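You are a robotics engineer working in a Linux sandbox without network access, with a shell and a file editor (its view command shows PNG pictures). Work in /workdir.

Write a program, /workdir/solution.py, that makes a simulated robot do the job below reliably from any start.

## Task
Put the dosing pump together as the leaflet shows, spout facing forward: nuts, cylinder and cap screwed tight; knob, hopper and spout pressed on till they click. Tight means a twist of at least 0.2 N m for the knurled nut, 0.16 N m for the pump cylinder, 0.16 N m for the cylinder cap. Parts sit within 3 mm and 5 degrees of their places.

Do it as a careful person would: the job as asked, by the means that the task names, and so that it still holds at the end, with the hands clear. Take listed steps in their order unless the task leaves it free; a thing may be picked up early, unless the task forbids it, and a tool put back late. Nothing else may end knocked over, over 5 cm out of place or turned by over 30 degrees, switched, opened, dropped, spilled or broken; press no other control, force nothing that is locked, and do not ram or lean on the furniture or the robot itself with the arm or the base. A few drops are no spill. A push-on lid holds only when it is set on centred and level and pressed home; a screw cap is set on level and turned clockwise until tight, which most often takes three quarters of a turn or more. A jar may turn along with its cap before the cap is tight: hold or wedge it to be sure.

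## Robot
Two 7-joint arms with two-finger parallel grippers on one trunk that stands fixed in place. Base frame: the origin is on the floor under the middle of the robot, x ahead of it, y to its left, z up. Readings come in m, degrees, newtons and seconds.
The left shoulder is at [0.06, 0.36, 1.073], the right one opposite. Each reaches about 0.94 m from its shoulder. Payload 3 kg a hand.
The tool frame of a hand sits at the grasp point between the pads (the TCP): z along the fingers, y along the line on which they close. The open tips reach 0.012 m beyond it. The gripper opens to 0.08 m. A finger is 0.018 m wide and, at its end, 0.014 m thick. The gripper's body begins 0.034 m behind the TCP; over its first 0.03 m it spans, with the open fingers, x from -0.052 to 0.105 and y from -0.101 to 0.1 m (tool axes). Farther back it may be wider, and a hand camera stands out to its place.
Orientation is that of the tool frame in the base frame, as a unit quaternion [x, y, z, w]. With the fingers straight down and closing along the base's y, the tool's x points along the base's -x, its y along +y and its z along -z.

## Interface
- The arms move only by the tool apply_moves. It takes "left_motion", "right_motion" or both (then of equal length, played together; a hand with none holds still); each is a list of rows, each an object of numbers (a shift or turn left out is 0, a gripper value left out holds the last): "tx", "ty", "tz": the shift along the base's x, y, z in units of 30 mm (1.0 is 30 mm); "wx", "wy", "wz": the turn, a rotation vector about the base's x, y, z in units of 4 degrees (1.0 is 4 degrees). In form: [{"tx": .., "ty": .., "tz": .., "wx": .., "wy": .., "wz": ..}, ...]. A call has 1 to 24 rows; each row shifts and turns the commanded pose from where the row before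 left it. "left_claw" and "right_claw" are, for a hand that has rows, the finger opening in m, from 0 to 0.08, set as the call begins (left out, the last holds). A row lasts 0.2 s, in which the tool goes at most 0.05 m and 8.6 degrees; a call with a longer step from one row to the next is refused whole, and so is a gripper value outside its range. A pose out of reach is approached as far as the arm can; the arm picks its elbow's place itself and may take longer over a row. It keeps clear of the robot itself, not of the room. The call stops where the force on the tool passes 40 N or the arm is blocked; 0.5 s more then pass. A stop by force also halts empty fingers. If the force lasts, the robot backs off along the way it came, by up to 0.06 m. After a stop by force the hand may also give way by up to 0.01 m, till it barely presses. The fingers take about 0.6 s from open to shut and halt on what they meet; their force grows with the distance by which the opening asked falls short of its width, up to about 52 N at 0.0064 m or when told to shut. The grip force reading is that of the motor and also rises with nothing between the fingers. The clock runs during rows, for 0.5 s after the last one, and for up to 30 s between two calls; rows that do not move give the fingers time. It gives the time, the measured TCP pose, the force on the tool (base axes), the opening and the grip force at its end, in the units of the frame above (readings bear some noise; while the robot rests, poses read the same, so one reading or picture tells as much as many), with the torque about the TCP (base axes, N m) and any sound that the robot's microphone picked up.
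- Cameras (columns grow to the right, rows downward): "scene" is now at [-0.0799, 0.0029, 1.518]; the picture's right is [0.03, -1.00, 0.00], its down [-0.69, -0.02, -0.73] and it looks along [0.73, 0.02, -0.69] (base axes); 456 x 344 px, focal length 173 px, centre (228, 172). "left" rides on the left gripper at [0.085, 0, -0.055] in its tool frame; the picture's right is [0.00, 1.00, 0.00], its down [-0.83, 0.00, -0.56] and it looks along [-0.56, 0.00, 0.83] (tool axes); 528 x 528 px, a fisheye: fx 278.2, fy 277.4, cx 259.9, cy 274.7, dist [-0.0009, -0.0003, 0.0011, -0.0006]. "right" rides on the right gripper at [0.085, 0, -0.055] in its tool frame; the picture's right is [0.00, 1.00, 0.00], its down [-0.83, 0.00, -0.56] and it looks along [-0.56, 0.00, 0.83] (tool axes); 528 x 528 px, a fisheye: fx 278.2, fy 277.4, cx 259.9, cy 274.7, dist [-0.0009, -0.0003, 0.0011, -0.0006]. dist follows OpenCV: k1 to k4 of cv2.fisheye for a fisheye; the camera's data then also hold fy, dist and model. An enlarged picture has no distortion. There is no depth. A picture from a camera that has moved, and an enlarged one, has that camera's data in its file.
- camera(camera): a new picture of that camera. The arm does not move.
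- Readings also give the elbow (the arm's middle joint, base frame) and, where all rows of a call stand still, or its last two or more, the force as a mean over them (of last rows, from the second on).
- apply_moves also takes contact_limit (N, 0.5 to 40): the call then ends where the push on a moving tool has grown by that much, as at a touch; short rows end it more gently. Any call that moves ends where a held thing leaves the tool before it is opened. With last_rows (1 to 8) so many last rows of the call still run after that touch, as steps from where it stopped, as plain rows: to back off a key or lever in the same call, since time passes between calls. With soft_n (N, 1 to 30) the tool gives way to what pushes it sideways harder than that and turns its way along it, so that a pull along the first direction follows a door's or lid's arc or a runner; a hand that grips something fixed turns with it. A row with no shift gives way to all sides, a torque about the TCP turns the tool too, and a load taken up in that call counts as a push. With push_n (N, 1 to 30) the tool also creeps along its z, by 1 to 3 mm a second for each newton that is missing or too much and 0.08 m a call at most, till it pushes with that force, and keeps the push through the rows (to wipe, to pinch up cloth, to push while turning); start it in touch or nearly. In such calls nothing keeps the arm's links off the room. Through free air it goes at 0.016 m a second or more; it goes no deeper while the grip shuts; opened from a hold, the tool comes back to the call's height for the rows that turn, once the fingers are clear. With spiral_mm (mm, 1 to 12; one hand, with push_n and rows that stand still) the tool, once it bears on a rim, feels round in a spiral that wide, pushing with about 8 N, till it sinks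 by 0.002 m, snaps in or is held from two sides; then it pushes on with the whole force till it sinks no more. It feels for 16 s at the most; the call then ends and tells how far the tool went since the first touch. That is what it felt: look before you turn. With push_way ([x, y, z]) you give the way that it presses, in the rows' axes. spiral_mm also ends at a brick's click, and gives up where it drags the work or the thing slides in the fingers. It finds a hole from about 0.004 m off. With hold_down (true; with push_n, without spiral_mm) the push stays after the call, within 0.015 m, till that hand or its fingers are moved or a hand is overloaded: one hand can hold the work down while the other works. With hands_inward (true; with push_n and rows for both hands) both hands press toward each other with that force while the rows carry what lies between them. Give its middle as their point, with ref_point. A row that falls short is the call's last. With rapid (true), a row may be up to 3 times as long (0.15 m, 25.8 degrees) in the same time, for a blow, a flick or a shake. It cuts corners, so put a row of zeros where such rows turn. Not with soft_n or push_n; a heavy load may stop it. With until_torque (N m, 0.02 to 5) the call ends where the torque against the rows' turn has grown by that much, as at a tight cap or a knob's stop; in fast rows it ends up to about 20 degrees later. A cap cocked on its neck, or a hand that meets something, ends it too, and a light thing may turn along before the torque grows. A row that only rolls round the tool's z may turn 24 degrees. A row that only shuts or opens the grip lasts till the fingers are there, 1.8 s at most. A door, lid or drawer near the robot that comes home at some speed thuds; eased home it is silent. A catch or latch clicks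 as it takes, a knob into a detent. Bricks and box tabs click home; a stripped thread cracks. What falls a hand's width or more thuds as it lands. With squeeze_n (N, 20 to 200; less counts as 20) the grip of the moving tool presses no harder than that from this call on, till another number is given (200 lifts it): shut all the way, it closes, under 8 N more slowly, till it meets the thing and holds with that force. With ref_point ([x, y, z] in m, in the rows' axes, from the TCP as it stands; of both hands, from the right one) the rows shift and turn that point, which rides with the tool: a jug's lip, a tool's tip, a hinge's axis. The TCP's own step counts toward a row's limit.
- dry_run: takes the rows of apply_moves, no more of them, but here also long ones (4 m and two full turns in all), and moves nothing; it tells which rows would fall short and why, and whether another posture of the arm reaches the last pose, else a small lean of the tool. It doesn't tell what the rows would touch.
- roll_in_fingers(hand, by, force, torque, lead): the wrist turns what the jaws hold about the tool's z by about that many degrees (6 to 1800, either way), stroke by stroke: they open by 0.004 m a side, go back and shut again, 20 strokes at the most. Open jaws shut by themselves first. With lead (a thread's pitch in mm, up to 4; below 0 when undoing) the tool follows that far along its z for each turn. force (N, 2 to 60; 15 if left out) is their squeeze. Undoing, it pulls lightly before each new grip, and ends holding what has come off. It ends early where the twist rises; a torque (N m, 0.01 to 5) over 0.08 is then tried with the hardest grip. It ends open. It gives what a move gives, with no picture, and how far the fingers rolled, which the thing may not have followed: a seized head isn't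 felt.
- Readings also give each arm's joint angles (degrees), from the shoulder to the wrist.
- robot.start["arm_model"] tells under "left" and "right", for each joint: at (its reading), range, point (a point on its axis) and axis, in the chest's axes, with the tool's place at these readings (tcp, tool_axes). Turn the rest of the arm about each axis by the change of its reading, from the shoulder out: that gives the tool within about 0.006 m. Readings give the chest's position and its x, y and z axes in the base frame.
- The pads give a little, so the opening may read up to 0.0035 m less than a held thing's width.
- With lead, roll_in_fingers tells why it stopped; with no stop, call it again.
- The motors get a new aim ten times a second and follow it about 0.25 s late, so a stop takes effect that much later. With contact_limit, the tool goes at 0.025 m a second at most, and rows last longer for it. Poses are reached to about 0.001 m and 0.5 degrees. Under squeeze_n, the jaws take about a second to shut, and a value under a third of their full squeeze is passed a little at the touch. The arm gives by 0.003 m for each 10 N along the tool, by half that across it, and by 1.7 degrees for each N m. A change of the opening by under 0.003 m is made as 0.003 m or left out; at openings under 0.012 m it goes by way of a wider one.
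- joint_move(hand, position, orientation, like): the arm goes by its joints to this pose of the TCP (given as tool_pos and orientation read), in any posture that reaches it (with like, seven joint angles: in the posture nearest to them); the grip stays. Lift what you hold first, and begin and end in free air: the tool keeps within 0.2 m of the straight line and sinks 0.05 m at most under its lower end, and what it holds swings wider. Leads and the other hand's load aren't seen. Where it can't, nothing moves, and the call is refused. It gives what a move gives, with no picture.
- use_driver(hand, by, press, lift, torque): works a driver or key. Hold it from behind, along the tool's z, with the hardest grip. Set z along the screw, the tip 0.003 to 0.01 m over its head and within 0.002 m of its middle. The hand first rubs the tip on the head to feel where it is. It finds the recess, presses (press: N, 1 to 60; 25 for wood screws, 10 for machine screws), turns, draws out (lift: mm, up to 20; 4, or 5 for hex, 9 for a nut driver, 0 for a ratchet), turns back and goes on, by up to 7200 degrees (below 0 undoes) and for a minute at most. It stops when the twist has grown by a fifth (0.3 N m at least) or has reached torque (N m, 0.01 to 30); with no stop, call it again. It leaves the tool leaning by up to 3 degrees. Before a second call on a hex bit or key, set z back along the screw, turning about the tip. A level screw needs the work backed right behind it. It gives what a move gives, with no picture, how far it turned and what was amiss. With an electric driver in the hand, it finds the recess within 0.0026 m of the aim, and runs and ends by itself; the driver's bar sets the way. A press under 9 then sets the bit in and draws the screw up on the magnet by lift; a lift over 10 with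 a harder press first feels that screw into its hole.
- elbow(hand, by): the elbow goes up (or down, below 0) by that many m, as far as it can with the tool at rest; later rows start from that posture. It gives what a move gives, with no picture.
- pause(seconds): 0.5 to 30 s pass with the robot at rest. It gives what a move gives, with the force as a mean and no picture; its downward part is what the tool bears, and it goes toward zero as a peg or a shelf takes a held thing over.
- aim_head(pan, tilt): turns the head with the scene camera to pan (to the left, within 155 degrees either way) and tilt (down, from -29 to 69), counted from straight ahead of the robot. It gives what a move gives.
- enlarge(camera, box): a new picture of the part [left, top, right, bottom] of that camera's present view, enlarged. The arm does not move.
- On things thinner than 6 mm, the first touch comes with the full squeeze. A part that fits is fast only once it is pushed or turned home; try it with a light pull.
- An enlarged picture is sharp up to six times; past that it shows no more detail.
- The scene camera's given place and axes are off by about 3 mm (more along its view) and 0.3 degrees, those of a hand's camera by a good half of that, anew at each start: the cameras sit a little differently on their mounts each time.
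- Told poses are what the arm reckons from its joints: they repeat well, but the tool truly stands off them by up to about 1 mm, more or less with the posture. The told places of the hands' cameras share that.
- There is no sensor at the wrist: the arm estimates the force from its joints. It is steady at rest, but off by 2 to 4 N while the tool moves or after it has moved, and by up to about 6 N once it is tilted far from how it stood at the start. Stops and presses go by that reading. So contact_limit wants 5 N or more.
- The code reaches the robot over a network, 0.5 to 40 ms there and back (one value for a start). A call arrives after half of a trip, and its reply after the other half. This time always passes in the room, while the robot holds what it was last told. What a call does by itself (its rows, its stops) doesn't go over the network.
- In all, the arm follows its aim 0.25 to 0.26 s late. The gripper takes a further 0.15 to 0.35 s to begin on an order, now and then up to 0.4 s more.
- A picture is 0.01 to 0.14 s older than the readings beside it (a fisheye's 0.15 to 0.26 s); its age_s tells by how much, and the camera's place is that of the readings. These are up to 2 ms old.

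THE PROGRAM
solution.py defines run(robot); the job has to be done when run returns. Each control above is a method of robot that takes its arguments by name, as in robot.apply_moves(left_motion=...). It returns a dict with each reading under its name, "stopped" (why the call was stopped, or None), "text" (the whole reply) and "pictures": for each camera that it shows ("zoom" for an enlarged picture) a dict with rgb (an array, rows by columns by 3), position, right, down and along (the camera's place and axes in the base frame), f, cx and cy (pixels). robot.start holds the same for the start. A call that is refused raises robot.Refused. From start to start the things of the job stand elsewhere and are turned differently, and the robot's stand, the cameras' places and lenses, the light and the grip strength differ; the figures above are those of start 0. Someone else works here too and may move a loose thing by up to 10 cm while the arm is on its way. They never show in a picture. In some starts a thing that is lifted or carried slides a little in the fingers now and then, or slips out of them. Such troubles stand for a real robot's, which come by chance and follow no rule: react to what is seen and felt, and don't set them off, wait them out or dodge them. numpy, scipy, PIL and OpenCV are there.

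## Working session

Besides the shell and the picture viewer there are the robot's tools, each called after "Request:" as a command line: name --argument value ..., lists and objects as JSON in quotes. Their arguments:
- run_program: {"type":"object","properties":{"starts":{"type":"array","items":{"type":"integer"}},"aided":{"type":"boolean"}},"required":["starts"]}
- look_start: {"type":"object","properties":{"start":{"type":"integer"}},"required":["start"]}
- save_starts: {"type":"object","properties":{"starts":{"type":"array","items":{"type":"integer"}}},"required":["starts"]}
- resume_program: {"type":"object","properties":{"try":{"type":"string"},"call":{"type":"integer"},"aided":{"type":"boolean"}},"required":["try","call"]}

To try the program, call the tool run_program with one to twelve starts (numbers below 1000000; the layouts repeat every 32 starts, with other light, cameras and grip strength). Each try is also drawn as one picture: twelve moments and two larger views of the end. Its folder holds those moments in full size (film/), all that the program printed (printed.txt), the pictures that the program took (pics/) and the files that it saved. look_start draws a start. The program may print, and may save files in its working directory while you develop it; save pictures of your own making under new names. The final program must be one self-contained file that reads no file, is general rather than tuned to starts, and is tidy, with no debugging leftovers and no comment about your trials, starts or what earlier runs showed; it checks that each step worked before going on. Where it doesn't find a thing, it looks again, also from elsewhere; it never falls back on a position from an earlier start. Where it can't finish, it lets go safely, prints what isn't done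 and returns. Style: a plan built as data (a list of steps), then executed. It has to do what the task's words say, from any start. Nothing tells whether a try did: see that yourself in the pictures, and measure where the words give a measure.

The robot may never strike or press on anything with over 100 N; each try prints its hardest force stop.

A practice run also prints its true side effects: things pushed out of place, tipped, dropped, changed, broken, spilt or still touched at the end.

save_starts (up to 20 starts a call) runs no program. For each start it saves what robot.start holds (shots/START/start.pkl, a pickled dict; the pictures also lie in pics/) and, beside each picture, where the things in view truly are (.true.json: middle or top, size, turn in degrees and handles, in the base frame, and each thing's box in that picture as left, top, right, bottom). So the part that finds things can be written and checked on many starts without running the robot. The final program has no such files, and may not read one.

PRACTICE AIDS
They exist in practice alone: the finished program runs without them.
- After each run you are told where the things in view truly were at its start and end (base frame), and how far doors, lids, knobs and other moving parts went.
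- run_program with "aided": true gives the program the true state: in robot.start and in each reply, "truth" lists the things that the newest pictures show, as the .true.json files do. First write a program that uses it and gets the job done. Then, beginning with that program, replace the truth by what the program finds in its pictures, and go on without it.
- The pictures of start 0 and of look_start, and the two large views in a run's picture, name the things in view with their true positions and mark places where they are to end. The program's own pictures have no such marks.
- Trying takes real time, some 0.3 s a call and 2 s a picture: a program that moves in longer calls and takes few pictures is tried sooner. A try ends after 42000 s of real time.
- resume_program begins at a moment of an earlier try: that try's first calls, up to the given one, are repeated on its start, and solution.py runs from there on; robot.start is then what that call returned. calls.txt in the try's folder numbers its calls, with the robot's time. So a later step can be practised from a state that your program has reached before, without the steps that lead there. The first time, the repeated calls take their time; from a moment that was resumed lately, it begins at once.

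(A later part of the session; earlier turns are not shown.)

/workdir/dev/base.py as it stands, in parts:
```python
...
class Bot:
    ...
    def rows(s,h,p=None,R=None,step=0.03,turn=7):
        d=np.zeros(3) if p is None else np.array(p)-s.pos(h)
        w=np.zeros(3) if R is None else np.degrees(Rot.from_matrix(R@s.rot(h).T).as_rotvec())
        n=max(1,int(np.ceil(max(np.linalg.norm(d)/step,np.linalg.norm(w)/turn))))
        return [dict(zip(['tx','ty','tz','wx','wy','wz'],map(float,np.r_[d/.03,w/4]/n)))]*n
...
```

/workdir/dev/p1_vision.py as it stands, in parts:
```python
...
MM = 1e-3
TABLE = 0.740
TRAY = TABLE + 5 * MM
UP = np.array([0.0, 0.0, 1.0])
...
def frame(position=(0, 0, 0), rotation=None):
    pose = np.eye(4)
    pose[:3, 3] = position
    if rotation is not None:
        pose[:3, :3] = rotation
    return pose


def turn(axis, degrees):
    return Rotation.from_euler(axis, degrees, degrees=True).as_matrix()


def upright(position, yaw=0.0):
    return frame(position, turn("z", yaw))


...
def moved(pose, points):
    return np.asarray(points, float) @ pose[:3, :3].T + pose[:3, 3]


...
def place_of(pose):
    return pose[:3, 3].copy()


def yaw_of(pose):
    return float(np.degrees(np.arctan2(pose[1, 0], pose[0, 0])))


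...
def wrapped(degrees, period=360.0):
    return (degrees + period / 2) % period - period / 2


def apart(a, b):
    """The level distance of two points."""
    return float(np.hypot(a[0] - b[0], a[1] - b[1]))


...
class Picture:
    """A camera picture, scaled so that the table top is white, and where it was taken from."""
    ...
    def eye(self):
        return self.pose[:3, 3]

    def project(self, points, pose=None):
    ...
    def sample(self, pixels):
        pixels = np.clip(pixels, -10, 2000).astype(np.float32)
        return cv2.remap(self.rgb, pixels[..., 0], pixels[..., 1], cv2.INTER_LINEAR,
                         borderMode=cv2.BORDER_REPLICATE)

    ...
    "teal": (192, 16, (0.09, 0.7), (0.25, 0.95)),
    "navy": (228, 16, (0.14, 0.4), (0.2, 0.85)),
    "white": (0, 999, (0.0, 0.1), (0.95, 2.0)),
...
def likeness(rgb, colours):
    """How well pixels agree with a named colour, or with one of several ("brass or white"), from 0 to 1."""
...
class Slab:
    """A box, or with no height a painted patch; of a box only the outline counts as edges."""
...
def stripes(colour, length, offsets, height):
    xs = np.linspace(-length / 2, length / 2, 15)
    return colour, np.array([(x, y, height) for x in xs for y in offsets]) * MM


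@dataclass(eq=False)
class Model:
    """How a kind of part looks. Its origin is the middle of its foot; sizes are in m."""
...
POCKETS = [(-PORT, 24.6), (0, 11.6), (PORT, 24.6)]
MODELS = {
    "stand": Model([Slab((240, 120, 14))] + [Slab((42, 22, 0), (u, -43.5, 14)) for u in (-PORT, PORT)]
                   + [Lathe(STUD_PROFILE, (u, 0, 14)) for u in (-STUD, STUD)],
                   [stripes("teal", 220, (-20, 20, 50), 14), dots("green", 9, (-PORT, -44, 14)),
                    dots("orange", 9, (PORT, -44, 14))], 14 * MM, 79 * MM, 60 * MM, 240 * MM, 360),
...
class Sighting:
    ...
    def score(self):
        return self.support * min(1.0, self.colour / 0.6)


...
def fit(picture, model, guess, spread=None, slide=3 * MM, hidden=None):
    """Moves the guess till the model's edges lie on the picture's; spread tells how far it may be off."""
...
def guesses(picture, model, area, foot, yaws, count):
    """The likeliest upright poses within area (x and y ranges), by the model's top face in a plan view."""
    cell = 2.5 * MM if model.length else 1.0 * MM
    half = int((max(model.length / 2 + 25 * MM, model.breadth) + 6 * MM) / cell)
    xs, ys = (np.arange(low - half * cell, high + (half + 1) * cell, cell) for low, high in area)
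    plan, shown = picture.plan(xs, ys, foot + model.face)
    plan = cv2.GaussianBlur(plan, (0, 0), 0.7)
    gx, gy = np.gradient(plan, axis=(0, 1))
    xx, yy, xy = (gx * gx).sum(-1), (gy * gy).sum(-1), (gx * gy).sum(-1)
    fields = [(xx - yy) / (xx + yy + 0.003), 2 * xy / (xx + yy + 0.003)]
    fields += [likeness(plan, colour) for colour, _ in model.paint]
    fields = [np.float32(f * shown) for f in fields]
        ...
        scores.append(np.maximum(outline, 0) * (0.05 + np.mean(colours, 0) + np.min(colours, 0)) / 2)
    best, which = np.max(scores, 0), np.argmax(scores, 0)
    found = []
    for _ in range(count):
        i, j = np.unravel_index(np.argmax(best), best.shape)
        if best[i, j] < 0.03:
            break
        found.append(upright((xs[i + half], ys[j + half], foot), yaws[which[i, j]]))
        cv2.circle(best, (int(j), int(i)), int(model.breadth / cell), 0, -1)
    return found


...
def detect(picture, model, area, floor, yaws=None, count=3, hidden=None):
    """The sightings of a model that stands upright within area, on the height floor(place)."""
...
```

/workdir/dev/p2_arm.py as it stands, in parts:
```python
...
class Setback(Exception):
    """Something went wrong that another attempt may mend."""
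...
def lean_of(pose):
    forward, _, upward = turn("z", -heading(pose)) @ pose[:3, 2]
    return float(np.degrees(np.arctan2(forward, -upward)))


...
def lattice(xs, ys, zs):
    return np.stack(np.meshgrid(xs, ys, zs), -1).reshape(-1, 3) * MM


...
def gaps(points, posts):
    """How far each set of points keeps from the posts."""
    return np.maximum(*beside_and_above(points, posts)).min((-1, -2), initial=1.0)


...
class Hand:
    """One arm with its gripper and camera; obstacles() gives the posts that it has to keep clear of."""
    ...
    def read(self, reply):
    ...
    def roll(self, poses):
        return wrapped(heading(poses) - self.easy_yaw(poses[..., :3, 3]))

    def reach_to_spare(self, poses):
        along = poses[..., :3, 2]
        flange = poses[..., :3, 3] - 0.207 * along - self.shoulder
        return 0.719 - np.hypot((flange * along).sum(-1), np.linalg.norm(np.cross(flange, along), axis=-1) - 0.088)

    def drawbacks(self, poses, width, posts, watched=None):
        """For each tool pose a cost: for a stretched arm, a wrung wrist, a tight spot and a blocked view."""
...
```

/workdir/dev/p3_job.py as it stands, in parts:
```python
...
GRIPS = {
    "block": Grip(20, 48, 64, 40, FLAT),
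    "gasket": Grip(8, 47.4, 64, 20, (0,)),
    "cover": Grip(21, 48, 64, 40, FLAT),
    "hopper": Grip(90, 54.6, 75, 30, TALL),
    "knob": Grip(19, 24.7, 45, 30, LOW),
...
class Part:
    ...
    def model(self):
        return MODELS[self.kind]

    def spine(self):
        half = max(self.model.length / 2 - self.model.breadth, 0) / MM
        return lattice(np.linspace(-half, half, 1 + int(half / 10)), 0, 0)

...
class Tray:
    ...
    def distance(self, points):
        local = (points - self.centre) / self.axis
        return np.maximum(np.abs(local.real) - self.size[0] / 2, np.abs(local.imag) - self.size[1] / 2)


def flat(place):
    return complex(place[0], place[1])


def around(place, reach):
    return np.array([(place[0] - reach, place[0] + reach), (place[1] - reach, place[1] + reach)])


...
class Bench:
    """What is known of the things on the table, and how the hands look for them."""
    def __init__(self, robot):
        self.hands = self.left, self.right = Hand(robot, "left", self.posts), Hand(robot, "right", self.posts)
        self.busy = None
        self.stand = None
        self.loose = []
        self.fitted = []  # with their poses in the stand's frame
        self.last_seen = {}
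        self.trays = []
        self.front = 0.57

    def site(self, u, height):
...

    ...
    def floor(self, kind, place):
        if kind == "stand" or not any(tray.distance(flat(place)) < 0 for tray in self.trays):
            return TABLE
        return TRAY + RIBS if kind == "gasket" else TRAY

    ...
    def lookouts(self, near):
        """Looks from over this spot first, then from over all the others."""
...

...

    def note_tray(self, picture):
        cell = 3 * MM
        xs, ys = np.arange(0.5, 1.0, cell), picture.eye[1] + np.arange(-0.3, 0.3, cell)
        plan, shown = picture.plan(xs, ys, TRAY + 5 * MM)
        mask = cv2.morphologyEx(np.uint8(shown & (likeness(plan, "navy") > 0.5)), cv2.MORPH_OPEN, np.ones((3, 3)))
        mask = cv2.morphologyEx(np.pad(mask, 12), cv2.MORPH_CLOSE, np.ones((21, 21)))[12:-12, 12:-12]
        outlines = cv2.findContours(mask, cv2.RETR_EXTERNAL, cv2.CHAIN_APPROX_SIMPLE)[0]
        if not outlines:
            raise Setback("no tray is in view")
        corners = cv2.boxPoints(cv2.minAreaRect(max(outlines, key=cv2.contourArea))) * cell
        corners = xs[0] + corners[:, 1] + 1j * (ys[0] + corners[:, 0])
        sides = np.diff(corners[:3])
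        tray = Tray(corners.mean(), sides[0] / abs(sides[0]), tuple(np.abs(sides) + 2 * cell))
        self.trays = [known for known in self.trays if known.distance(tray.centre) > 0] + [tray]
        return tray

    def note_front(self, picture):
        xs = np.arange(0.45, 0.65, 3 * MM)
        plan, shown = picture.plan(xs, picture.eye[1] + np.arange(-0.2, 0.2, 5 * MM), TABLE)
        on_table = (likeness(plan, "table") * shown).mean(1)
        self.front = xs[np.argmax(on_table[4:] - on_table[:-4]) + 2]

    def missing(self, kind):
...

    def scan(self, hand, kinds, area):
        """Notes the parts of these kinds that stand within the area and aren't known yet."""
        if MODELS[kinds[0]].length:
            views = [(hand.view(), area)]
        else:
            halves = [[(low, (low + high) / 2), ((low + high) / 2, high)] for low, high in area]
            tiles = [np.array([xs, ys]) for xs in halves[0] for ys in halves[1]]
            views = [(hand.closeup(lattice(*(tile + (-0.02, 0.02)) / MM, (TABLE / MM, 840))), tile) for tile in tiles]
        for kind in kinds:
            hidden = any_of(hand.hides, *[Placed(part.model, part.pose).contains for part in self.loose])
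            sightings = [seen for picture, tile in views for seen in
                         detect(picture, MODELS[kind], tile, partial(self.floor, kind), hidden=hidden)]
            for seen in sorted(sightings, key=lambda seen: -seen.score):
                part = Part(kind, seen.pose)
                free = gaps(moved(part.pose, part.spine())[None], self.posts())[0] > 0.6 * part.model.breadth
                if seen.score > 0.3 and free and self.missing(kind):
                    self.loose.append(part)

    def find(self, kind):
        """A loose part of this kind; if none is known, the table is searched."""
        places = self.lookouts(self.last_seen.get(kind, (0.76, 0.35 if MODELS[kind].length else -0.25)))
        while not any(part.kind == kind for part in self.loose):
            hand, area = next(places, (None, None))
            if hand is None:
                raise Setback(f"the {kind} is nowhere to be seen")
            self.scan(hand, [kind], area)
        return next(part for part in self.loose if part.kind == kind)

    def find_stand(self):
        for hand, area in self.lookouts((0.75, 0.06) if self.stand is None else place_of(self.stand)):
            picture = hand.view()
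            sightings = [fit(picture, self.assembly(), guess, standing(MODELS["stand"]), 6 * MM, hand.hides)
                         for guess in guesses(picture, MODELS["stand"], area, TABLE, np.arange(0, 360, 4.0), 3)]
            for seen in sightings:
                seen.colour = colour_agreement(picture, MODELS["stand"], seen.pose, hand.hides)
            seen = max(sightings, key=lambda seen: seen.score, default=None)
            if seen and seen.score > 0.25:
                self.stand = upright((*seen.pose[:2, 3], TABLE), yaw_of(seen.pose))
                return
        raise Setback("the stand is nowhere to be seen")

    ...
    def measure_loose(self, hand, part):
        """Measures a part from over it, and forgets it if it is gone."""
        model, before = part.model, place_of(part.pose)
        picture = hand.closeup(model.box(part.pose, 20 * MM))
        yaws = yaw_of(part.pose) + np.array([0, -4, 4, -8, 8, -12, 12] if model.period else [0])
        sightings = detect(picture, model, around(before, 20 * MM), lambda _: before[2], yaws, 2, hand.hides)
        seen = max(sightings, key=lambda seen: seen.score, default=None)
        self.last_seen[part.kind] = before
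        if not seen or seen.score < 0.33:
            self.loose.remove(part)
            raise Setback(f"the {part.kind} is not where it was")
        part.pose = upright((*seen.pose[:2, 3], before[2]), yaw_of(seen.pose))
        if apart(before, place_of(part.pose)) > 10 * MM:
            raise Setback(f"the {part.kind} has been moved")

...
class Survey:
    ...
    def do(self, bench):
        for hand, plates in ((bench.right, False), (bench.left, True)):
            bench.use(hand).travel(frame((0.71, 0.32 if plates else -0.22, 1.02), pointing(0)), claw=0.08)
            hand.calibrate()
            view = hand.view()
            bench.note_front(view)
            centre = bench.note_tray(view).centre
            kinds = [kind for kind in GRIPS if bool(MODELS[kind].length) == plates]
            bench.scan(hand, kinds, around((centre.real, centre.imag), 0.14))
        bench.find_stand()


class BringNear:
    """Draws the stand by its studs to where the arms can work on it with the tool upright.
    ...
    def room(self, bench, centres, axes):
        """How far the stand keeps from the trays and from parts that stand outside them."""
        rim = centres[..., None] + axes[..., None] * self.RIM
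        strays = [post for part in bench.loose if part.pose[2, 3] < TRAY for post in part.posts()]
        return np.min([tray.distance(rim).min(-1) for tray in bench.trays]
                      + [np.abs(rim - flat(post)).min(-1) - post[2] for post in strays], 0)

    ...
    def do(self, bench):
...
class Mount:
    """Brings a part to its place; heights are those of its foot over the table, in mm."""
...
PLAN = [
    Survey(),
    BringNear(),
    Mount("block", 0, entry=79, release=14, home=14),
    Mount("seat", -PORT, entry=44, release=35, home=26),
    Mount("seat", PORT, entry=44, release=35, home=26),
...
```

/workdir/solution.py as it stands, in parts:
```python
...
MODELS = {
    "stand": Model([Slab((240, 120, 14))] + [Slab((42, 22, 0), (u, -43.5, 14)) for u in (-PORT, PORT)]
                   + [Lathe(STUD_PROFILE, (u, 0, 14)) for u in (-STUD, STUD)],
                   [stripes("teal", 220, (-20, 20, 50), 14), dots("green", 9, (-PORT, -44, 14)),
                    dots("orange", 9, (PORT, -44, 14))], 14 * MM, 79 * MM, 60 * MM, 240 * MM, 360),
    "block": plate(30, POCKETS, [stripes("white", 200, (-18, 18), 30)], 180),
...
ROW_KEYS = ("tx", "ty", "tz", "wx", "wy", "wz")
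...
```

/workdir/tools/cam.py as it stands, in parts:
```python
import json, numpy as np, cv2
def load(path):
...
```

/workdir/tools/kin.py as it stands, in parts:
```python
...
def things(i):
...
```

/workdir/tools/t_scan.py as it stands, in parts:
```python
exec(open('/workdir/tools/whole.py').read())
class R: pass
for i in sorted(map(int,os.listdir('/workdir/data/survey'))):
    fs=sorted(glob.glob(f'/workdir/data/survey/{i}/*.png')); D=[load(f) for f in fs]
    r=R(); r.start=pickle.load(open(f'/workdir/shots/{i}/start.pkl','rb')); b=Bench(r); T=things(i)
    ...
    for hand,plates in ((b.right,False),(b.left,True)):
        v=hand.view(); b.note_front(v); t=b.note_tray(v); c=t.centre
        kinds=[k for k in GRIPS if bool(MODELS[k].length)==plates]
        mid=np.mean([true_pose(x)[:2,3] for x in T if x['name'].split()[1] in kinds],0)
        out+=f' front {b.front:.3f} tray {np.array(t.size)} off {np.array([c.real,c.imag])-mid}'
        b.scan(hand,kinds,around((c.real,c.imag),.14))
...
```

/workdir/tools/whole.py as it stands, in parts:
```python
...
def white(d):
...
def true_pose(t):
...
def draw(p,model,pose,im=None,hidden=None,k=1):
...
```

```bash
cd /workdir && cat > /tmp/t.py <<'E'
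exec(open('/workdir/tools/whole.py').read())
ims=[]
for i in sorted(map(int,os.listdir('/workdir/data/survey'))):
    fs=sorted(glob.glob(f'/workdir/data/survey/{i}/*.png')); D=[load(f) for f in fs]; T=things(i)
    L=Picture(D[0],white=white(D[0])); W=Picture(D[1],white=white(D[1])); Z=Picture(D[2],white=white(D[1]))
    g=true_pose([t for t in T if 'gasket' in t['name']][0]); g[2,3]=TRAY
    c=true_pose([t for t in T if 'knob' in t['name']][0]); c=upright(place_of(c),[t for t in T if 'spout' in t['name']][0]['yaw'])
    for P,pts in ((L,moved(g,lattice((-128,128),np.linspace(-100,100,9),0))),(W,moved(c,lattice((-100,-33),(-38,38),0)))):
        h=cv2.cvtColor(P.sample(P.project(pts)[None]),cv2.COLOR_RGB2HSV)[0]
        print(i,np.percentile(h,[10,50,90],axis=0).T.round(2).tolist(),end=' | ')
    print()
    if i in (1,4,13):
        S=detect(Z,MODELS['ball'],((.6,.92),(-.42,-.05)),lambda p:TRAY,count=6)
        im=None
        for s in S:
            im=draw(Z,MODELS['ball'],s.pose,im); q=Z.project(place_of(s.pose)); cv2.putText(im,'%d/%d'%(100*s.support,100*s.colour),(int(q[0])+10,int(q[1])),0,.5,(255,255,0),1)
        ims.append(im)
cv2.imwrite('/tmp/a.png',np.hstack(ims)[:,:,::-1])
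E
python3 /tmp/t.py
```

```text
1 [[176.42, 236.31, 250.79], [0.05, 0.19, 0.21], [0.44, 0.54, 0.83]] | 1 [[227.65, 228.91, 229.64], [0.22, 0.23, 0.23], [0.64, 0.67, 0.69]] | 
2 [[221.71, 225.96, 234.94], [0.11, 0.21, 0.22], [0.61, 0.66, 0.87]] | 2 [[222.89, 224.7, 226.26], [0.22, 0.23, 0.24], [0.74, 0.75, 0.76]] | 
4 [[222.67, 228.19, 230.13], [0.15, 0.21, 0.22], [0.6, 0.66, 0.74]] | 4 [[223.43, 225.67, 228.5], [0.24, 0.26, 0.27], [0.67, 0.71, 0.74]] | 
5 [[226.27, 228.47, 230.8], [0.15, 0.21, 0.23], [0.49, 0.57, 0.73]] | 5 [[223.5, 224.49, 225.7], [0.23, 0.23, 0.24], [0.73, 0.74, 0.75]] | 
8 [[223.85, 226.94, 228.55], [0.18, 0.21, 0.22], [0.58, 0.64, 0.69]] | 8 [[224.35, 224.36, 225.11], [0.23, 0.24, 0.24], [0.68, 0.69, 0.7]] | 
9 [[223.69, 225.65, 228.53], [0.19, 0.21, 0.22], [0.59, 0.64, 0.7]] | 9 [[222.56, 223.25, 223.98], [0.23, 0.23, 0.24], [0.76, 0.77, 0.78]] | 
13 [[223.65, 229.01, 232.5], [0.14, 0.2, 0.22], [0.48, 0.61, 0.77]] | 13 [[224.97, 225.68, 226.44], [0.2, 0.21, 0.22], [0.75, 0.76, 0.77]] | 
21 [[215.59, 227.09, 231.3], [0.12, 0.2, 0.22], [0.62, 0.66, 0.85]] | 21 [[224.77, 225.08, 225.46], [0.23, 0.23, 0.23], [0.68, 0.7, 0.7]] | 
23 [[170.26, 230.35, 238.31], [0.11, 0.2, 0.23], [0.56, 0.62, 0.77]] | 23 [[226.88, 227.2, 227.51], [0.25, 0.26, 0.27], [0.63, 0.68, 0.71]] | 
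28 [[226.03, 228.55, 233.33], [0.14, 0.19, 0.2], [0.57, 0.61, 0.66]] | 28 [[228.68, 229.02, 230.01], [0.19, 0.2, 0.2], [0.71, 0.73, 0.75]] | 
30 [[167.58, 232.44, 250.7], [0.04, 0.19, 0.22], [0.53, 0.6, 0.83]] | 30 [[224.69, 226.03, 226.31], [0.22, 0.23, 0.23], [0.65, 0.68, 0.71]] | 
```

View /tmp/a.png

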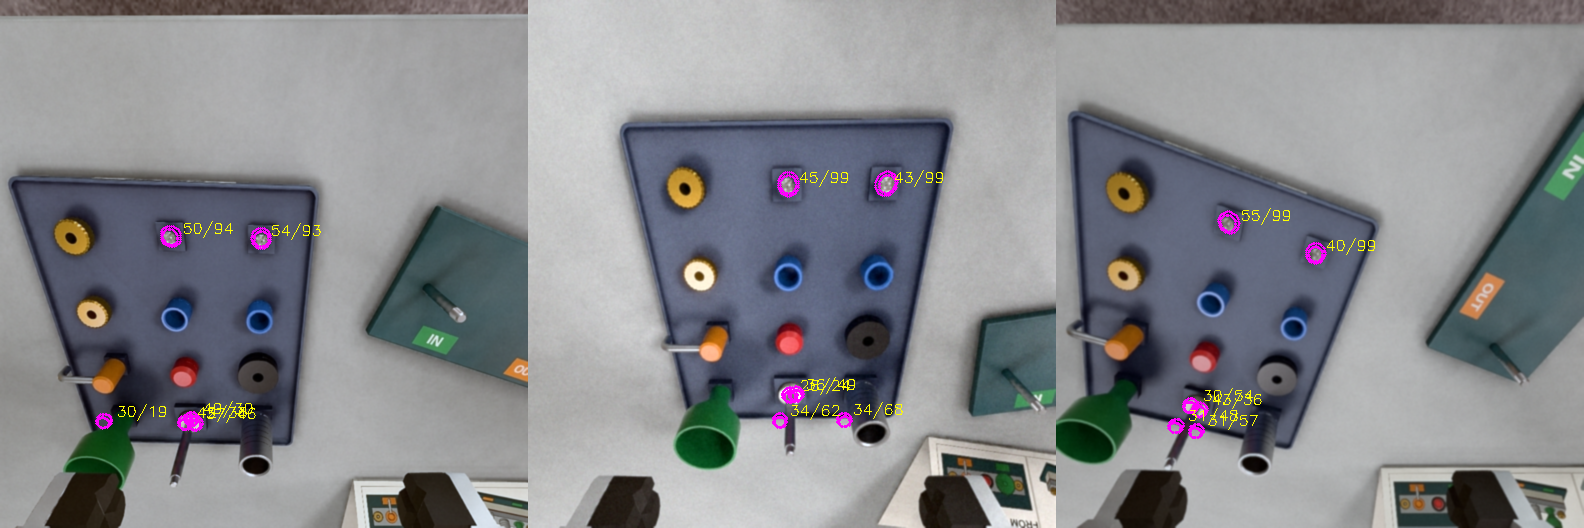

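```bash
cd /workdir && python3 - <<'E'
s=open('dev/p1_vision.py').read()
s=s.replace('"navy": (228, 16, (0.14, 0.4), (0.2, 0.85))','"navy": (230, 21, (0.13, 0.4), (0.2, 0.85))').replace("self.colour / 0.6)","self.colour / 0.75)")
open('dev/p1_vision.py','w').write(s)
s=open('dev/p3_job.py').read()
a=s.index("    def note_tray"); b=s.index("        corners = xs[0] + corners")
s=s[:a]+'''    def note_tray(self, picture):
        cell = 3 * MM
        xs, ys = np.arange(self.front, 0.97, cell), picture.eye[1] + np.arange(-0.27, 0.27, cell)
        plan, shown = picture.plan(xs, ys, TRAY + 5 * MM)
        mask = cv2.morphologyEx(np.uint8(shown & (likeness(plan, "navy") > 0.5)), cv2.MORPH_OPEN, np.ones((3, 3)))
        if mask.sum() < 200:
            raise Setback("no tray is in view")
        corners = cv2.boxPoints(cv2.minAreaRect(cv2.findNonZero(mask))) * cell
'''+s[b:]
a=s.index("        for kind in kinds:\n            hidden"); b=s.index("    def find(self")
s=s[:a]+'''        eye = views[0][0].eye
        for kind in kinds:
            sightings = [seen for picture, tile in views for seen in
                         detect(picture, MODELS[kind], tile, partial(self.floor, kind), hidden=hand.hides)]
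            for seen in sorted(sightings, key=lambda seen: -seen.score):
                part, posts = Part(kind, seen.pose), self.posts()
                sight_line = np.linspace(moved(part.pose, UP * part.model.face), eye, 60)
                in_the_clear = (gaps(moved(part.pose, part.spine()), posts) > 0.6 * part.model.breadth
                                and gaps(sight_line, posts) > 0)
                if seen.score > 0.3 and in_the_clear and self.missing(kind):
                    self.loose.append(part)

'''+s[b:]
open('dev/p3_job.py','w').write(s)
E
python3 tools/t_scan.py
```

```text
 1 front 0.567 tray [0.304 0.251] off [ 0.007 -0.004] front 0.570 tray [0.289 0.248] off [ 0.    -0.002] 5.7s
   15  hopp 3 knob 2 spou 3/1 seat 2 seat 1 pist 3 cyli 1 cap 1 nut 3 nut 3 ball 3 ball 3 bloc 2/0 gask 3/0 cove 3/0
 2 front 0.528 tray [0.243 0.303] off [0.014 0.001] front 0.519 tray [0.314 0.307] off [-0.02   0.029] 5.8s
   15  hopp 6 knob 4 spou 10/-0 seat 3 seat 4 pist 5 cyli 3 cap 3 nut 6 nut 6 ball 6 ball 4 bloc 4/-0 gask 3/-0 cove 3/-0
 4 front 0.525 tray [0.246 0.285] off [-0.001 -0.   ] front 0.516 tray [0.243 0.285] off [-0.002 -0.005] 4.2s
   15  hopp 0 knob 1 spou 5/0 seat 0 seat 0 pist 1 cyli 1 cap 1 nut 1 nut 1 ball 1 ball 1 bloc 3/-0 gask 3/-0 cove 3/-0
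 5 front 0.522 tray [0.295 0.249] off [ 0.001 -0.002] front 0.519 tray [0.244 0.286] off [0.001 0.002] 3.9s
   15  hopp 2 knob 2 spou 5/0 seat 2 seat 2 pist 1 cyli 1 cap 2 nut 3 nut 2 ball 3 ball 3 bloc 2/-0 gask 2/-0 cove 3/-0
 8 front 0.567 tray [0.248 0.294] off [ 0.005 -0.002] front 0.573 tray [0.287 0.245] off [-0.001 -0.003] 6.2s
   15  hopp 3 knob 3 spou 4/1 seat 2 seat 3 pist 3 cyli 3 cap 3 nut 2 nut 3 ball 2 ball 3 bloc 1/1 gask 1/0 cove 1/0
 9 front 0.522 tray [0.248 0.312] off [ 0.01 -0.  ] front 0.516 tray [0.244 0.285] off [-0.003 -0.002] 5.7s
   15  hopp 2 knob 2 spou 5/-1 seat 2 seat 1 pist 3 cyli 2 cap 2 nut 3 nut 2 ball 3 ball 3 bloc 3/0 gask 3/0 cove 4/0
13 front 0.570 tray [0.296 0.249] off [ 0.003 -0.004] front 0.570 tray [0.284 0.389] off [0.004 0.071] 5.4s
   14  hopp 2 knob 1 spou 4/1 seat 1 seat 1 pist 2 cyli 2 cap 2 nut 1 nut 2 ball 3 ball 2 bloc 5/0 gask 4/0
21 front 0.525 tray [0.291 0.248] off [ 0.002 -0.001] front 0.522 tray [0.247 0.289] off [ 0.002 -0.001] 5.6s
   15  hopp 0 knob 1 spou 6/1 seat 2 seat 1 pist 1 cyli 1 cap 2 nut 1 nut 1 ball 2 ball 1 bloc 2/0 gask 2/0 cove 2/0
23 front 0.570 tray [0.291 0.246] off [ 0.002 -0.003] front 0.567 tray [0.289 0.247] off [ 0.    -0.001] 5.7s
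   15  hopp 3 knob 3 spou 3/1 seat 2 seat 3 pist 3 cyli 3 cap 3 nut 3 nut 3 ball 3 ball 3 bloc 0/-0 gask 0/-0 cove 0/-0
28 front 0.573 tray [0.287 0.245] off [ 0.003 -0.003] front 0.570 tray [0.287 0.206] off [-0.006 -0.022] 5.9s
   15  hopp 2 knob 3 spou 4/1 seat 4 seat 4 pist 3 cyli 3 cap 4 nut 4 nut 4 ball 6 ball 5 bloc 4/0 gask 1/0 cove 2/0
30 front 0.573 tray [0.248 0.289] off [0.004 0.   ] front 0.567 tray [0.246 0.29 ] off [ 0.    -0.001] 5.3s
   15  hopp 4 knob 4 spou 7/0 seat 3 seat 3 pist 4 cyli 5 cap 3 nut 4 nut 3 ball 3 ball 3 bloc 1/0 gask 1/0 cove 1/0
```

```bash
cd /workdir && python3 - <<'E'
s=open('dev/p1_vision.py').read()
s=s.replace('"navy": (230, 21, (0.13, 0.4), (0.2, 0.85))','"navy": (229, 18, (0.14, 0.4), (0.2, 0.85))')
s=s.replace("half = int((max(model.length / 2 + 25 * MM, model.breadth) + 6 * MM) / cell)","half = int((np.hypot(model.length / 2, model.breadth) + 8 * MM) / cell)")
s=s.replace('''MODELS = {
''','''MODELS = {
    "tray": Model([Slab((284, 244, 11))], [stripes("navy", 260, (-113, 113), 11), stripes("table", 200, (-137, 137), 11)],
                  11 * MM, 11 * MM, 122 * MM, 284 * MM, 180),
''')
open('dev/p1_vision.py','w').write(s)
s=open('dev/p3_job.py').read()
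a=s.index("    def note_tray"); b=s.index("    def note_front")
s=s[:a]+'''    def note_tray(self, hand, picture):
        area = around((0.75, picture.eye[1]), 0.13)
        seen = best(detect(picture, MODELS["tray"], area, lambda _: TABLE, np.arange(0, 180, 3.0), 2, hand.hides))
        if seen.score < 0.15:
            raise Setback("no tray is in view")
        self.trays[hand.side] = seen.pose
        return place_of(seen.pose)

'''+s[b:]
a=s.index("@dataclass\nclass Tray"); b=s.index("def flat(")
s=s[:a]+s[b:]
s=s.replace('''def around(place''','''def outside(tray, points):
    """How far points of the table, given as complex numbers, lie outside a tray."""
    local = (points - flat(place_of(tray))) / flat(tray[:, 0])
    return np.maximum(np.abs(local.real) - MODELS["tray"].length / 2, np.abs(local.imag) - MODELS["tray"].breadth)


def best(sightings):
    return max(sightings, key=lambda seen: seen.score, default=Sighting(np.eye(4), 0.0, 0.0))


def around(place''')
s=s.replace("self.trays = []","self.trays = {}").replace("any(tray.distance(flat(place)) < 0 for tray in self.trays)","any(outside(tray, flat(place)) < 0 for tray in self.trays.values())")
s=s.replace("[tray.distance(rim).min(-1) for tray in bench.trays]","[outside(tray, rim).min(-1) for tray in bench.trays.values()]")
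s=s.replace('''            centre = bench.note_tray(view).centre
''','').replace("around((centre.real, centre.imag), 0.14))","around(bench.note_tray(hand, view), 0.14))")
s=s.replace('''            seen = max(sightings, key=lambda seen: seen.score, default=None)
            if seen and seen.score > 0.25:''','''            seen = best(sightings)
            if seen.score > 0.25:''')
s=s.replace('''        sightings = detect(picture, model, around(before, 20 * MM), lambda _: before[2], yaws, 2, hand.hides)
        seen = max(sightings, key=lambda seen: seen.score, default=None)
''','''        seen = best(detect(picture, model, around(before, 20 * MM), lambda _: before[2], yaws, 2, hand.hides))
''').replace("if not seen or seen.score < 0.33:","if seen.score < 0.33:")
open('dev/p3_job.py','w').write(s)
s=open('tools/t_scan.py').read()
s=s.replace("t=b.note_tray(v); c=t.centre","t=b.note_tray(hand,v); c=flat(t); sc=fit(v,MODELS['tray'],b.trays[hand.side],hidden=hand.hides)").replace("tray {np.array(t.size)}","tray {sc.support:.2f} {sc.colour:.2f} yaw {wrapped(yaw_of(b.trays[hand.side])-[x for x in T if x['name'].split()[1]==('block' if plates else 'spout')][0]['yaw'],180):.1f}")
open('tools/t_scan.py','w').write(s)
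E
python3 tools/t_scan.py
```

```text
 1 front 0.567 tray 0.54 0.90 yaw 0.5 off [ 0.    -0.004] front 0.570 tray 0.69 0.35 yaw 0.3 off [ 0.    -0.002] 7.5s
   15  hopp 3 knob 2 spou 3/1 seat 2 seat 1 pist 3 cyli 1 cap 1 nut 3 nut 3 ball 3 ball 3 bloc 2/0 gask 3/0 cove 3/0
 2 front 0.528 tray 0.48 0.73 yaw 0.1 off [0.002 0.009] front 0.519 tray 0.58 0.55 yaw -0.1 off [-0.002  0.004] 7.6s
   15  hopp 6 knob 4 spou 10/-3 seat 3 seat 4 pist 5 cyli 3 cap 3 nut 6 nut 6 ball 6 ball 4 bloc 4/-0 gask 3/-0 cove 3/-0
 4 front 0.525 tray 0.56 0.97 yaw 0.5 off [-0.002 -0.004] front 0.516 tray 0.58 0.69 yaw -0.5 off [-0.005 -0.006] 7.5s
   15  hopp 0 knob 1 spou 5/0 seat 0 seat 0 pist 1 cyli 1 cap 1 nut 1 nut 1 ball 1 ball 1 bloc 3/-0 gask 3/-0 cove 3/-0
 5 front 0.522 tray 0.61 0.97 yaw -0.1 off [-0.005 -0.003] front 0.519 tray 0.56 0.67 yaw 0.0 off [-0.001 -0.002] 7.5s
   15  hopp 2 knob 2 spou 5/0 seat 2 seat 2 pist 1 cyli 1 cap 2 nut 3 nut 2 ball 3 ball 3 bloc 2/-0 gask 2/-0 cove 3/-0
 8 front 0.567 tray 0.45 0.89 yaw -0.2 off [-0.002 -0.001] front 0.573 tray 0.36 0.56 yaw 0.5 off [-0.025 -0.065] 6.4s
   15  hopp 3 knob 3 spou 4/2 seat 2 seat 3 pist 3 cyli 3 cap 3 nut 2 nut 3 ball 2 ball 3 bloc 4/0 gask 1/0 cove 1/0
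 9 front 0.522 tray 0.48 0.94 yaw 0.2 off [-0.004  0.002] front 0.516 tray 0.56 0.61 yaw 0.3 off [-0.008  0.   ] 5.2s
   15  hopp 2 knob 2 spou 5/-0 seat 2 seat 1 pist 3 cyli 2 cap 2 nut 3 nut 2 ball 3 ball 3 bloc 3/0 gask 3/0 cove 4/0
13 front 0.570 tray 0.64 0.95 yaw -0.2 off [-0.005 -0.004] front 0.570 tray 0.56 0.51 yaw 0.1 off [-0.007 -0.006] 4.9s
   15  hopp 2 knob 1 spou 4/1 seat 1 seat 1 pist 2 cyli 2 cap 2 nut 2 nut 1 ball 3 ball 2 bloc 5/0 gask 4/0 cove 3/0
21 front 0.525 tray 0.57 1.00 yaw 0.3 off [-0.003 -0.002] front 0.522 tray 0.50 0.60 yaw 0.0 off [ 0.01  -0.068] 4.8s
   15  hopp 0 knob 1 spou 6/1 seat 1 seat 2 pist 0 cyli 2 cap 2 nut 1 nut 1 ball 2 ball 1 bloc 4/0 gask 2/0 cove 2/0
23 front 0.570 tray 0.64 1.00 yaw -0.1 off [-0.002 -0.006] front 0.567 tray 0.59 0.56 yaw -0.2 off [0.002 0.001] 5.4s
   15  hopp 3 knob 3 spou 3/1 seat 2 seat 2 pist 3 cyli 3 cap 3 nut 3 nut 3 ball 2 ball 3 bloc 0/-0 gask 0/-0 cove 0/-0
28 front 0.573 tray 0.61 0.98 yaw 0.1 off [-0.    -0.006] front 0.570 tray 0.41 0.59 yaw 0.1 off [-0.021 -0.067] 6.2s
   15  hopp 2 knob 3 spou 4/1 seat 4 seat 4 pist 3 cyli 3 cap 4 nut 4 nut 4 ball 6 ball 5 bloc 4/0 gask 1/0 cove 2/0
30 front 0.573 tray 0.41 0.99 yaw 0.2 off [-0.    -0.003] front 0.567 tray 0.65 0.40 yaw 0.1 off [0.001 0.001] 6.3s
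   15  hopp 4 knob 4 spou 7/0 seat 3 seat 3 pist 4 cyli 5 cap 3 nut 4 nut 3 ball 3 ball 3 bloc 1/0 gask 1/0 cove 1/0
```

```bash
cd /workdir && python3 - <<'E'
s=open('dev/p1_vision.py').read()
s=s.replace('''[stripes("navy", 260, (-113, 113), 11), stripes("table", 200, (-137, 137), 11)],
                  11''','''[border("navy", 134, 115, 11), border("table", 156, 136, 11)],
                  11''')
s=s.replace('''@dataclass(eq=False)
class Model:''','''def border(colour, x, y, height):
    shares = np.linspace(-1, 1, 12)
    return colour, np.array([point for a in shares for b in (-1, 1)
                             for point in ((a * x, b * y, height), (b * x, a * y, height))]) * MM


@dataclass(eq=False)
class Model:''')
s=s.replace("half = int((np.hypot(model.length / 2, model.breadth) + 8 * MM) / cell)","half = int((1.1 * np.hypot(model.length / 2, model.breadth) + 6 * MM) / cell)")
open('dev/p1_vision.py','w').write(s)
E
python3 tools/t_scan.py | grep front
```

```text
 1 front 0.567 tray 0.54 0.82 yaw 0.5 off [ 0.    -0.004] front 0.570 tray 0.69 0.60 yaw 0.3 off [ 0.    -0.002] 6.8s
 2 front 0.528 tray 0.48 0.66 yaw 0.1 off [0.002 0.009] front 0.519 tray 0.58 0.85 yaw -0.1 off [-0.002  0.004] 6.5s
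 4 front 0.525 tray 0.57 0.88 yaw 0.5 off [-0.002 -0.004] front 0.516 tray 0.61 0.74 yaw -0.3 off [-0.005 -0.003] 6.5s
 5 front 0.522 tray 0.61 0.88 yaw -0.1 off [-0.005 -0.003] front 0.519 tray 0.56 0.74 yaw 0.0 off [-0.001 -0.002] 6.3s
 8 front 0.567 tray 0.45 0.79 yaw -0.2 off [-0.002 -0.001] front 0.573 tray 0.54 0.55 yaw 0.3 off [-0.022 -0.042] 6.7s
 9 front 0.522 tray 0.48 0.88 yaw 0.2 off [-0.004  0.002] front 0.516 tray 0.56 0.71 yaw 0.3 off [-0.008  0.   ] 6.6s
13 front 0.570 tray 0.65 0.82 yaw -0.2 off [-0.005 -0.004] front 0.570 tray 0.56 0.66 yaw 0.1 off [-0.007 -0.006] 6.7s
21 front 0.525 tray 0.57 0.90 yaw 0.3 off [-0.003 -0.002] front 0.522 tray 0.50 0.67 yaw 0.0 off [ 0.01  -0.068] 6.6s
23 front 0.570 tray 0.64 0.89 yaw -0.1 off [-0.002 -0.006] front 0.567 tray 0.59 0.76 yaw -0.2 off [0.002 0.001] 6.4s
28 front 0.573 tray 0.61 0.78 yaw 0.1 off [-0.    -0.006] front 0.570 tray 0.41 0.67 yaw 0.1 off [-0.021 -0.067] 6.3s
30 front 0.573 tray 0.41 0.90 yaw 0.2 off [-0.    -0.003] front 0.567 tray 0.65 0.71 yaw 0.1 off [0.001 0.001] 6.5s
```

```bash
cd /workdir && sed -i 's/int(model.breadth \/ cell), 0, -1)/int(min(model.breadth, 25 * MM) \/ cell), 0, -1)/' dev/p1_vision.py && sed -i 's/np.arange(0, 180, 3.0), 2, hand.hides/np.arange(0, 180, 3.0), 5, hand.hides/' dev/p3_job.py && python3 tools/t_scan.py | grep front | cut -c50-
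```

```text
 -0.004] front 0.570 tray 0.69 0.60 yaw 0.3 off [ 0.    -0.002] 6.9s
0.009] front 0.519 tray 0.58 0.85 yaw -0.1 off [-0.002  0.004] 5.9s
 -0.004] front 0.516 tray 0.61 0.74 yaw -0.3 off [-0.005 -0.003] 5.2s
5 -0.003] front 0.519 tray 0.56 0.74 yaw 0.0 off [-0.001 -0.002] 5.3s
2 -0.001] front 0.573 tray 0.54 0.55 yaw 0.3 off [-0.022 -0.042] 5.4s
  0.002] front 0.516 tray 0.56 0.71 yaw 0.3 off [-0.008  0.   ] 5.2s
5 -0.004] front 0.570 tray 0.56 0.66 yaw 0.1 off [-0.007 -0.006] 5.3s
 -0.002] front 0.522 tray 0.50 0.67 yaw 0.0 off [ 0.01  -0.068] 5.2s
2 -0.006] front 0.567 tray 0.59 0.76 yaw -0.2 off [0.002 0.001] 4.9s
 -0.006] front 0.570 tray 0.41 0.67 yaw 0.1 off [-0.021 -0.067] 4.9s
 -0.003] front 0.567 tray 0.65 0.71 yaw 0.1 off [0.001 0.001] 5.2s
```

```bash
cd /workdir && python3 - <<'E'
exec(open('/workdir/tools/whole.py').read())
G=[];S=[]
for i in range(32):
    T=things(i); G.append([t for t in T if 'gasket' in t['name']][0]['centre'][:2])
    k=[t for t in T if 'knob' in t['name']][0]; y=[t for t in T if 'spout' in t['name']][0]['yaw']
    S.append((np.array(k['centre'])+turn('z',y)@[-.033,0,0])[:2])
print(np.min(G,0),np.max(G,0),np.min(S,0),np.max(S,0))
E
sed -i 's/area = around((0.75, picture.eye\[1\]), 0.13)/area = around((0.75, picture.eye[1]), 0.18)/; s/np.arange(0, 180, 3.0), 5, hand.hides/np.arange(0, 180, 3.0), 3, hand.hides/' dev/p3_job.py && python3 tools/t_scan.py | grep front | cut -c50-
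```

```text
[0.676 0.291] [0.82  0.488] [ 0.708 -0.306] [ 0.803 -0.138]
 -0.004] front 0.570 tray 0.69 0.60 yaw 0.3 off [ 0.    -0.002] 5.4s
0.009] front 0.519 tray 0.58 0.85 yaw -0.1 off [-0.002  0.004] 5.3s
 -0.004] front 0.516 tray 0.61 0.74 yaw -0.3 off [-0.005 -0.003] 5.3s
5 -0.003] front 0.519 tray 0.56 0.74 yaw 0.0 off [-0.001 -0.002] 5.2s
2 -0.001] front 0.573 tray 0.62 0.80 yaw 0.4 off [-0.002  0.003] 5.4s
  0.002] front 0.516 tray 0.56 0.71 yaw 0.3 off [-0.008  0.   ] 5.2s
5 -0.004] front 0.570 tray 0.56 0.66 yaw 0.1 off [-0.007 -0.006] 5.3s
 -0.002] front 0.522 tray 0.62 0.72 yaw -0.3 off [-0.002  0.003] 5.2s
2 -0.006] front 0.567 tray 0.59 0.76 yaw -0.2 off [0.002 0.001] 5.1s
 -0.006] front 0.570 tray 0.48 0.80 yaw 0.2 off [0.003 0.   ] 5.1s
 -0.003] front 0.567 tray 0.65 0.71 yaw 0.1 off [0.001 0.001] 5.3s
```

```bash
cd /workdir && sed -i 's/frame((0.71, 0.32 if plates else -0.22, 1.02)/frame((0.72, 0.39 if plates else -0.22, 1.02)/' dev/p3_job.py && cat > tools/t_plan.py <<'E'
exec(open('/workdir/tools/whole.py').read())
import io,contextlib
TRUE_L=float(os.environ.get('TL',.2))
class Mock:
    class Refused(Exception): pass
    def __init__(s,i):
        s.start=pickle.load(open(f'/workdir/shots/{i}/start.pkl','rb')); s.r={k:v for k,v in s.start.items() if k!='pictures'}; s.t=0; s.T=things(i); s.notes=[]; s.calls=0
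        s.P={h:frame(s.r[h+'_tool_pos'],Rotation.from_quat(s.r[h+'_orientation']).as_matrix()) for h in ('left','right')}
        s.stand=true_pose([t for t in s.T if 'stand' in t['name']][0]); s.stud=None; s.worst={}; s.drags=[]; s.spun=0
    def w(s,k,v):
        if v<s.worst.get(k,(9e9,))[0]: s.worst[k]=(v,s.step)
    def apply_moves(s,**k):
        side='left' if 'left_motion' in k else 'right'; h=getattr(s.b,side); rows=k[side+'_motion']; assert 1<=len(rows)<=24; s.calls+=1
        stopped=None
        if side+'_claw' in k:
            c=k[side+'_claw']
            if c==0:
                near=min([(apart(p.pose[:2,3],s.P[side][:2,3]),GRIPS[p.kind].width) for p in s.b.loose]+[(apart(moved(s.stand,[u*MM,0,0]),s.P[side][:2,3]),7.5) for u in (-93,93)])
                c=near[1]*MM if near[0]<.008 and 'until_torque' not in k else 0.0
                s.stud=c==7.5*MM
            else: s.stud=False
            s.r[side+'_width']=c; s.t+=.6
        for r in rows:
            v=np.array([r.get(x,0) for x in ROW_KEYS],float); sh=v[:3]*.03; ro=v[3:]*4
            assert np.linalg.norm(sh)<=.05 and (np.linalg.norm(ro)<=8.6 or (abs(ro[2])<=24.001 and not sh.any()))
            s.t+=max(.2,np.linalg.norm(sh)/.025 if 'contact_limit' in k else 0)
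            P=s.P[side]
            if s.stud and np.hypot(*sh[:2])>1e-4:
                c=flat(s.stand[:2,3]); a=flat(s.stand[:2,0]); g=flat(P[:2,3]); sd=np.sign(((g-c)/a).real); w=flat(sh)/abs(flat(sh))
                e=w*np.exp(2j*np.arctan(np.tan(np.angle(a*sd/w)/2)*np.exp(-abs(flat(sh))/TRUE_L))); c=c+.093*a*sd+flat(sh)-.093*e
                s.stand=upright((c.real,c.imag,TABLE),np.degrees(np.angle(e*sd))); s.w('tray',BringNear().room(s.b,np.array(c),np.array(e))*1e3)
            s.P[side]=P=frame(P[:3,3]+sh,Rotation.from_rotvec(np.radians(ro)).as_matrix()@P[:3,:3])
            s.w('reach',h.reach_to_spare(P)*1e3); s.w('roll',164-abs(h.roll(P)))
            posts=s.b.posts()
            if len(posts) and not s.stud: s.w('gap',gaps(moved(P,BODY_POINTS),posts)*1e3)
            s.w('leaf',(.92-moved(P,BODY_POINTS)[:,0].max())*1e3)
        s.t+=.5
        s.r[side+'_tool_pos']=P[:3,3]; s.r[side+'_orientation']=Rotation.from_matrix(P[:3,:3]).as_quat(); s.r[side+'_joint angles']=[0]*6+[h.roll(P)*h.sign-45]
        r=dict(s.r,stopped=None)
        if 'contact_limit' not in k and len(rows)==1 and -.2<rows[0].get('tz',0)<-.1 and s.r[side+'_width']<.04 and not h.load:
            r['heard']='snap'
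        return r
    def roll_in_fingers(s,**k): s.t+=13; return dict(s.r,stopped='torque asked for')
def go(i):
    m=Mock(i); b=m.b=Bench(m); log=[]
    Hand.calibrate=lambda s:None; Hand.view=lambda s:None
    b.note_front=lambda p:setattr(b,'front',FRONT[i])
    def note_tray(hand,p):
        if hand.side=='left': q=true_pose([t for t in m.T if 'gasket' in t['name']][0])
        else: q=upright(true_pose([t for t in m.T if 'knob' in t['name']][0])[:3,3],[t for t in m.T if 'spout' in t['name']][0]['yaw'])@frame((-.033,0,0))
        b.trays[hand.side]=q; return q[:3,3]
    b.note_tray=note_tray
    b.scan=lambda h,kinds,a:b.loose.extend(Part(t['name'].split()[1],true_pose(t)) for t in m.T if t['name'].split()[1] in kinds)
    def find_stand():
        next(b.lookouts((.75,.06) if b.stand is None else place_of(b.stand))); b.stand=m.stand.copy(); m.drags.append((*m.stand[:2,3].round(3).tolist(),round(yaw_of(m.stand))))
    b.find_stand=find_stand; b.measure_loose=b.measure_load=b.measure_stand=lambda *a,**k:None; b.measure_fitted=lambda h,p:p.pose
    globals()['fit']=lambda *a,**k:Sighting(a[2],0,0)
    old=Mount.choose
    def choose(self,bench,part):
        c=old(self,bench,part); h,hold,tu=c; pl=bench.site(self.u,self.release)@tu@hold
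        cost=h.drawbacks((part.pose@hold)[None],GRIPS[part.kind].opening*MM,bench.posts(part))[0],h.drawbacks(pl[None],(GRIPS[part.kind].width+10)*MM,bench.posts(part))[0]
        if max(cost)>3 or abs(lean_of(hold))>15 or part.kind=='spout': log.append(f'{part.kind[:4]}:{h.side[0]}{lean_of(hold):.0f}/{cost[0]:.0f}/{cost[1]:.0f}')
        return c
    Mount.choose=choose; t0=time.process_time()
    for st in PLAN:
        m.step=getattr(st,'kind',type(st).__name__)[:4]
        try: st.do(b)
        except Setback as e: log.append(f'FAIL {m.step} {e}'); break
    Mount.choose=old
    studs=max(apart(moved(m.stand,[u,0,0]),b.right.shoulder) for u in (-.093,.093))
    over=FRONT[i]-(m.stand[0,3]-.12*abs(m.stand[0,0])-.06*abs(m.stand[1,0]))
    print(i,f't{m.t:.0f} cpu{time.process_time()-t0:.0f} n{len(m.drags)-1}',m.drags[0],m.drags[-1],f'R{studs:.3f} ov{over*1e3:.0f}',' '.join(f'{k}{v[0]:.0f}({v[1]})' for k,v in m.worst.items()),*log)
FRONT={}
for i in range(32):
    d=pickle.load(open(f'/workdir/shots/{i}/start.pkl','rb'))['pictures']['scene']; p=Picture(d,white=(1,1,1))
    im,_=p.plan(np.array([.49,.50,.535,.55,.59,.6]),np.arange(-.1,.1,.005),TABLE); v=np.median(im.sum(-1),1)
    FRONT[i]=.52 if abs(v[2:4].mean()-v[4:].mean())<abs(v[2:4].mean()-v[:2].mean()) else .57
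if __name__=='__main__':
    for i in (map(int,sys.argv[1:]) if sys.argv[1:] else range(32)): go(i)
E
time python3 tools/t_plan.py 0 1 2 4
```

```text
0 t628 cpu2 n1 (0.694, 0.069, 60) (0.644, -0.018, 60) R0.759 ov-12 reach22(cyli) roll32(nut) leaf-3(cyli) gap1(spou) tray16(Brin) spou:r0/0/12
1 t644 cpu2 n1 (0.776, 0.034, 71) (0.699, 0.035, 110) R0.774 ov-31 reach2(bloc) roll24(cove) leaf-14(hopp) gap1(spou) tray56(Brin) cove:l0/6/0 cyli:r30/1/0 pist:r30/0/0 hopp:r20/1/0 spou:r0/0/12
2 t633 cpu2 n1 (0.73, 0.05, -163) (0.657, -0.027, -144) R0.776 ov-4 reach23(hopp) roll32(nut) leaf-14(hopp) gap0(spou) tray17(Brin) spou:r20/0/9
4 t659 cpu2 n2 (0.819, 0.115, 100) (0.676, 0.079, 124) R0.764 ov-39 reach7(Brin) roll30(cove) leaf-4(hopp) gap0(spou) tray26(Brin) cyli:r20/0/0 spou:r0/0/12
real	0m7.850s
user	0m7.918s
sys	0m0.112s
```

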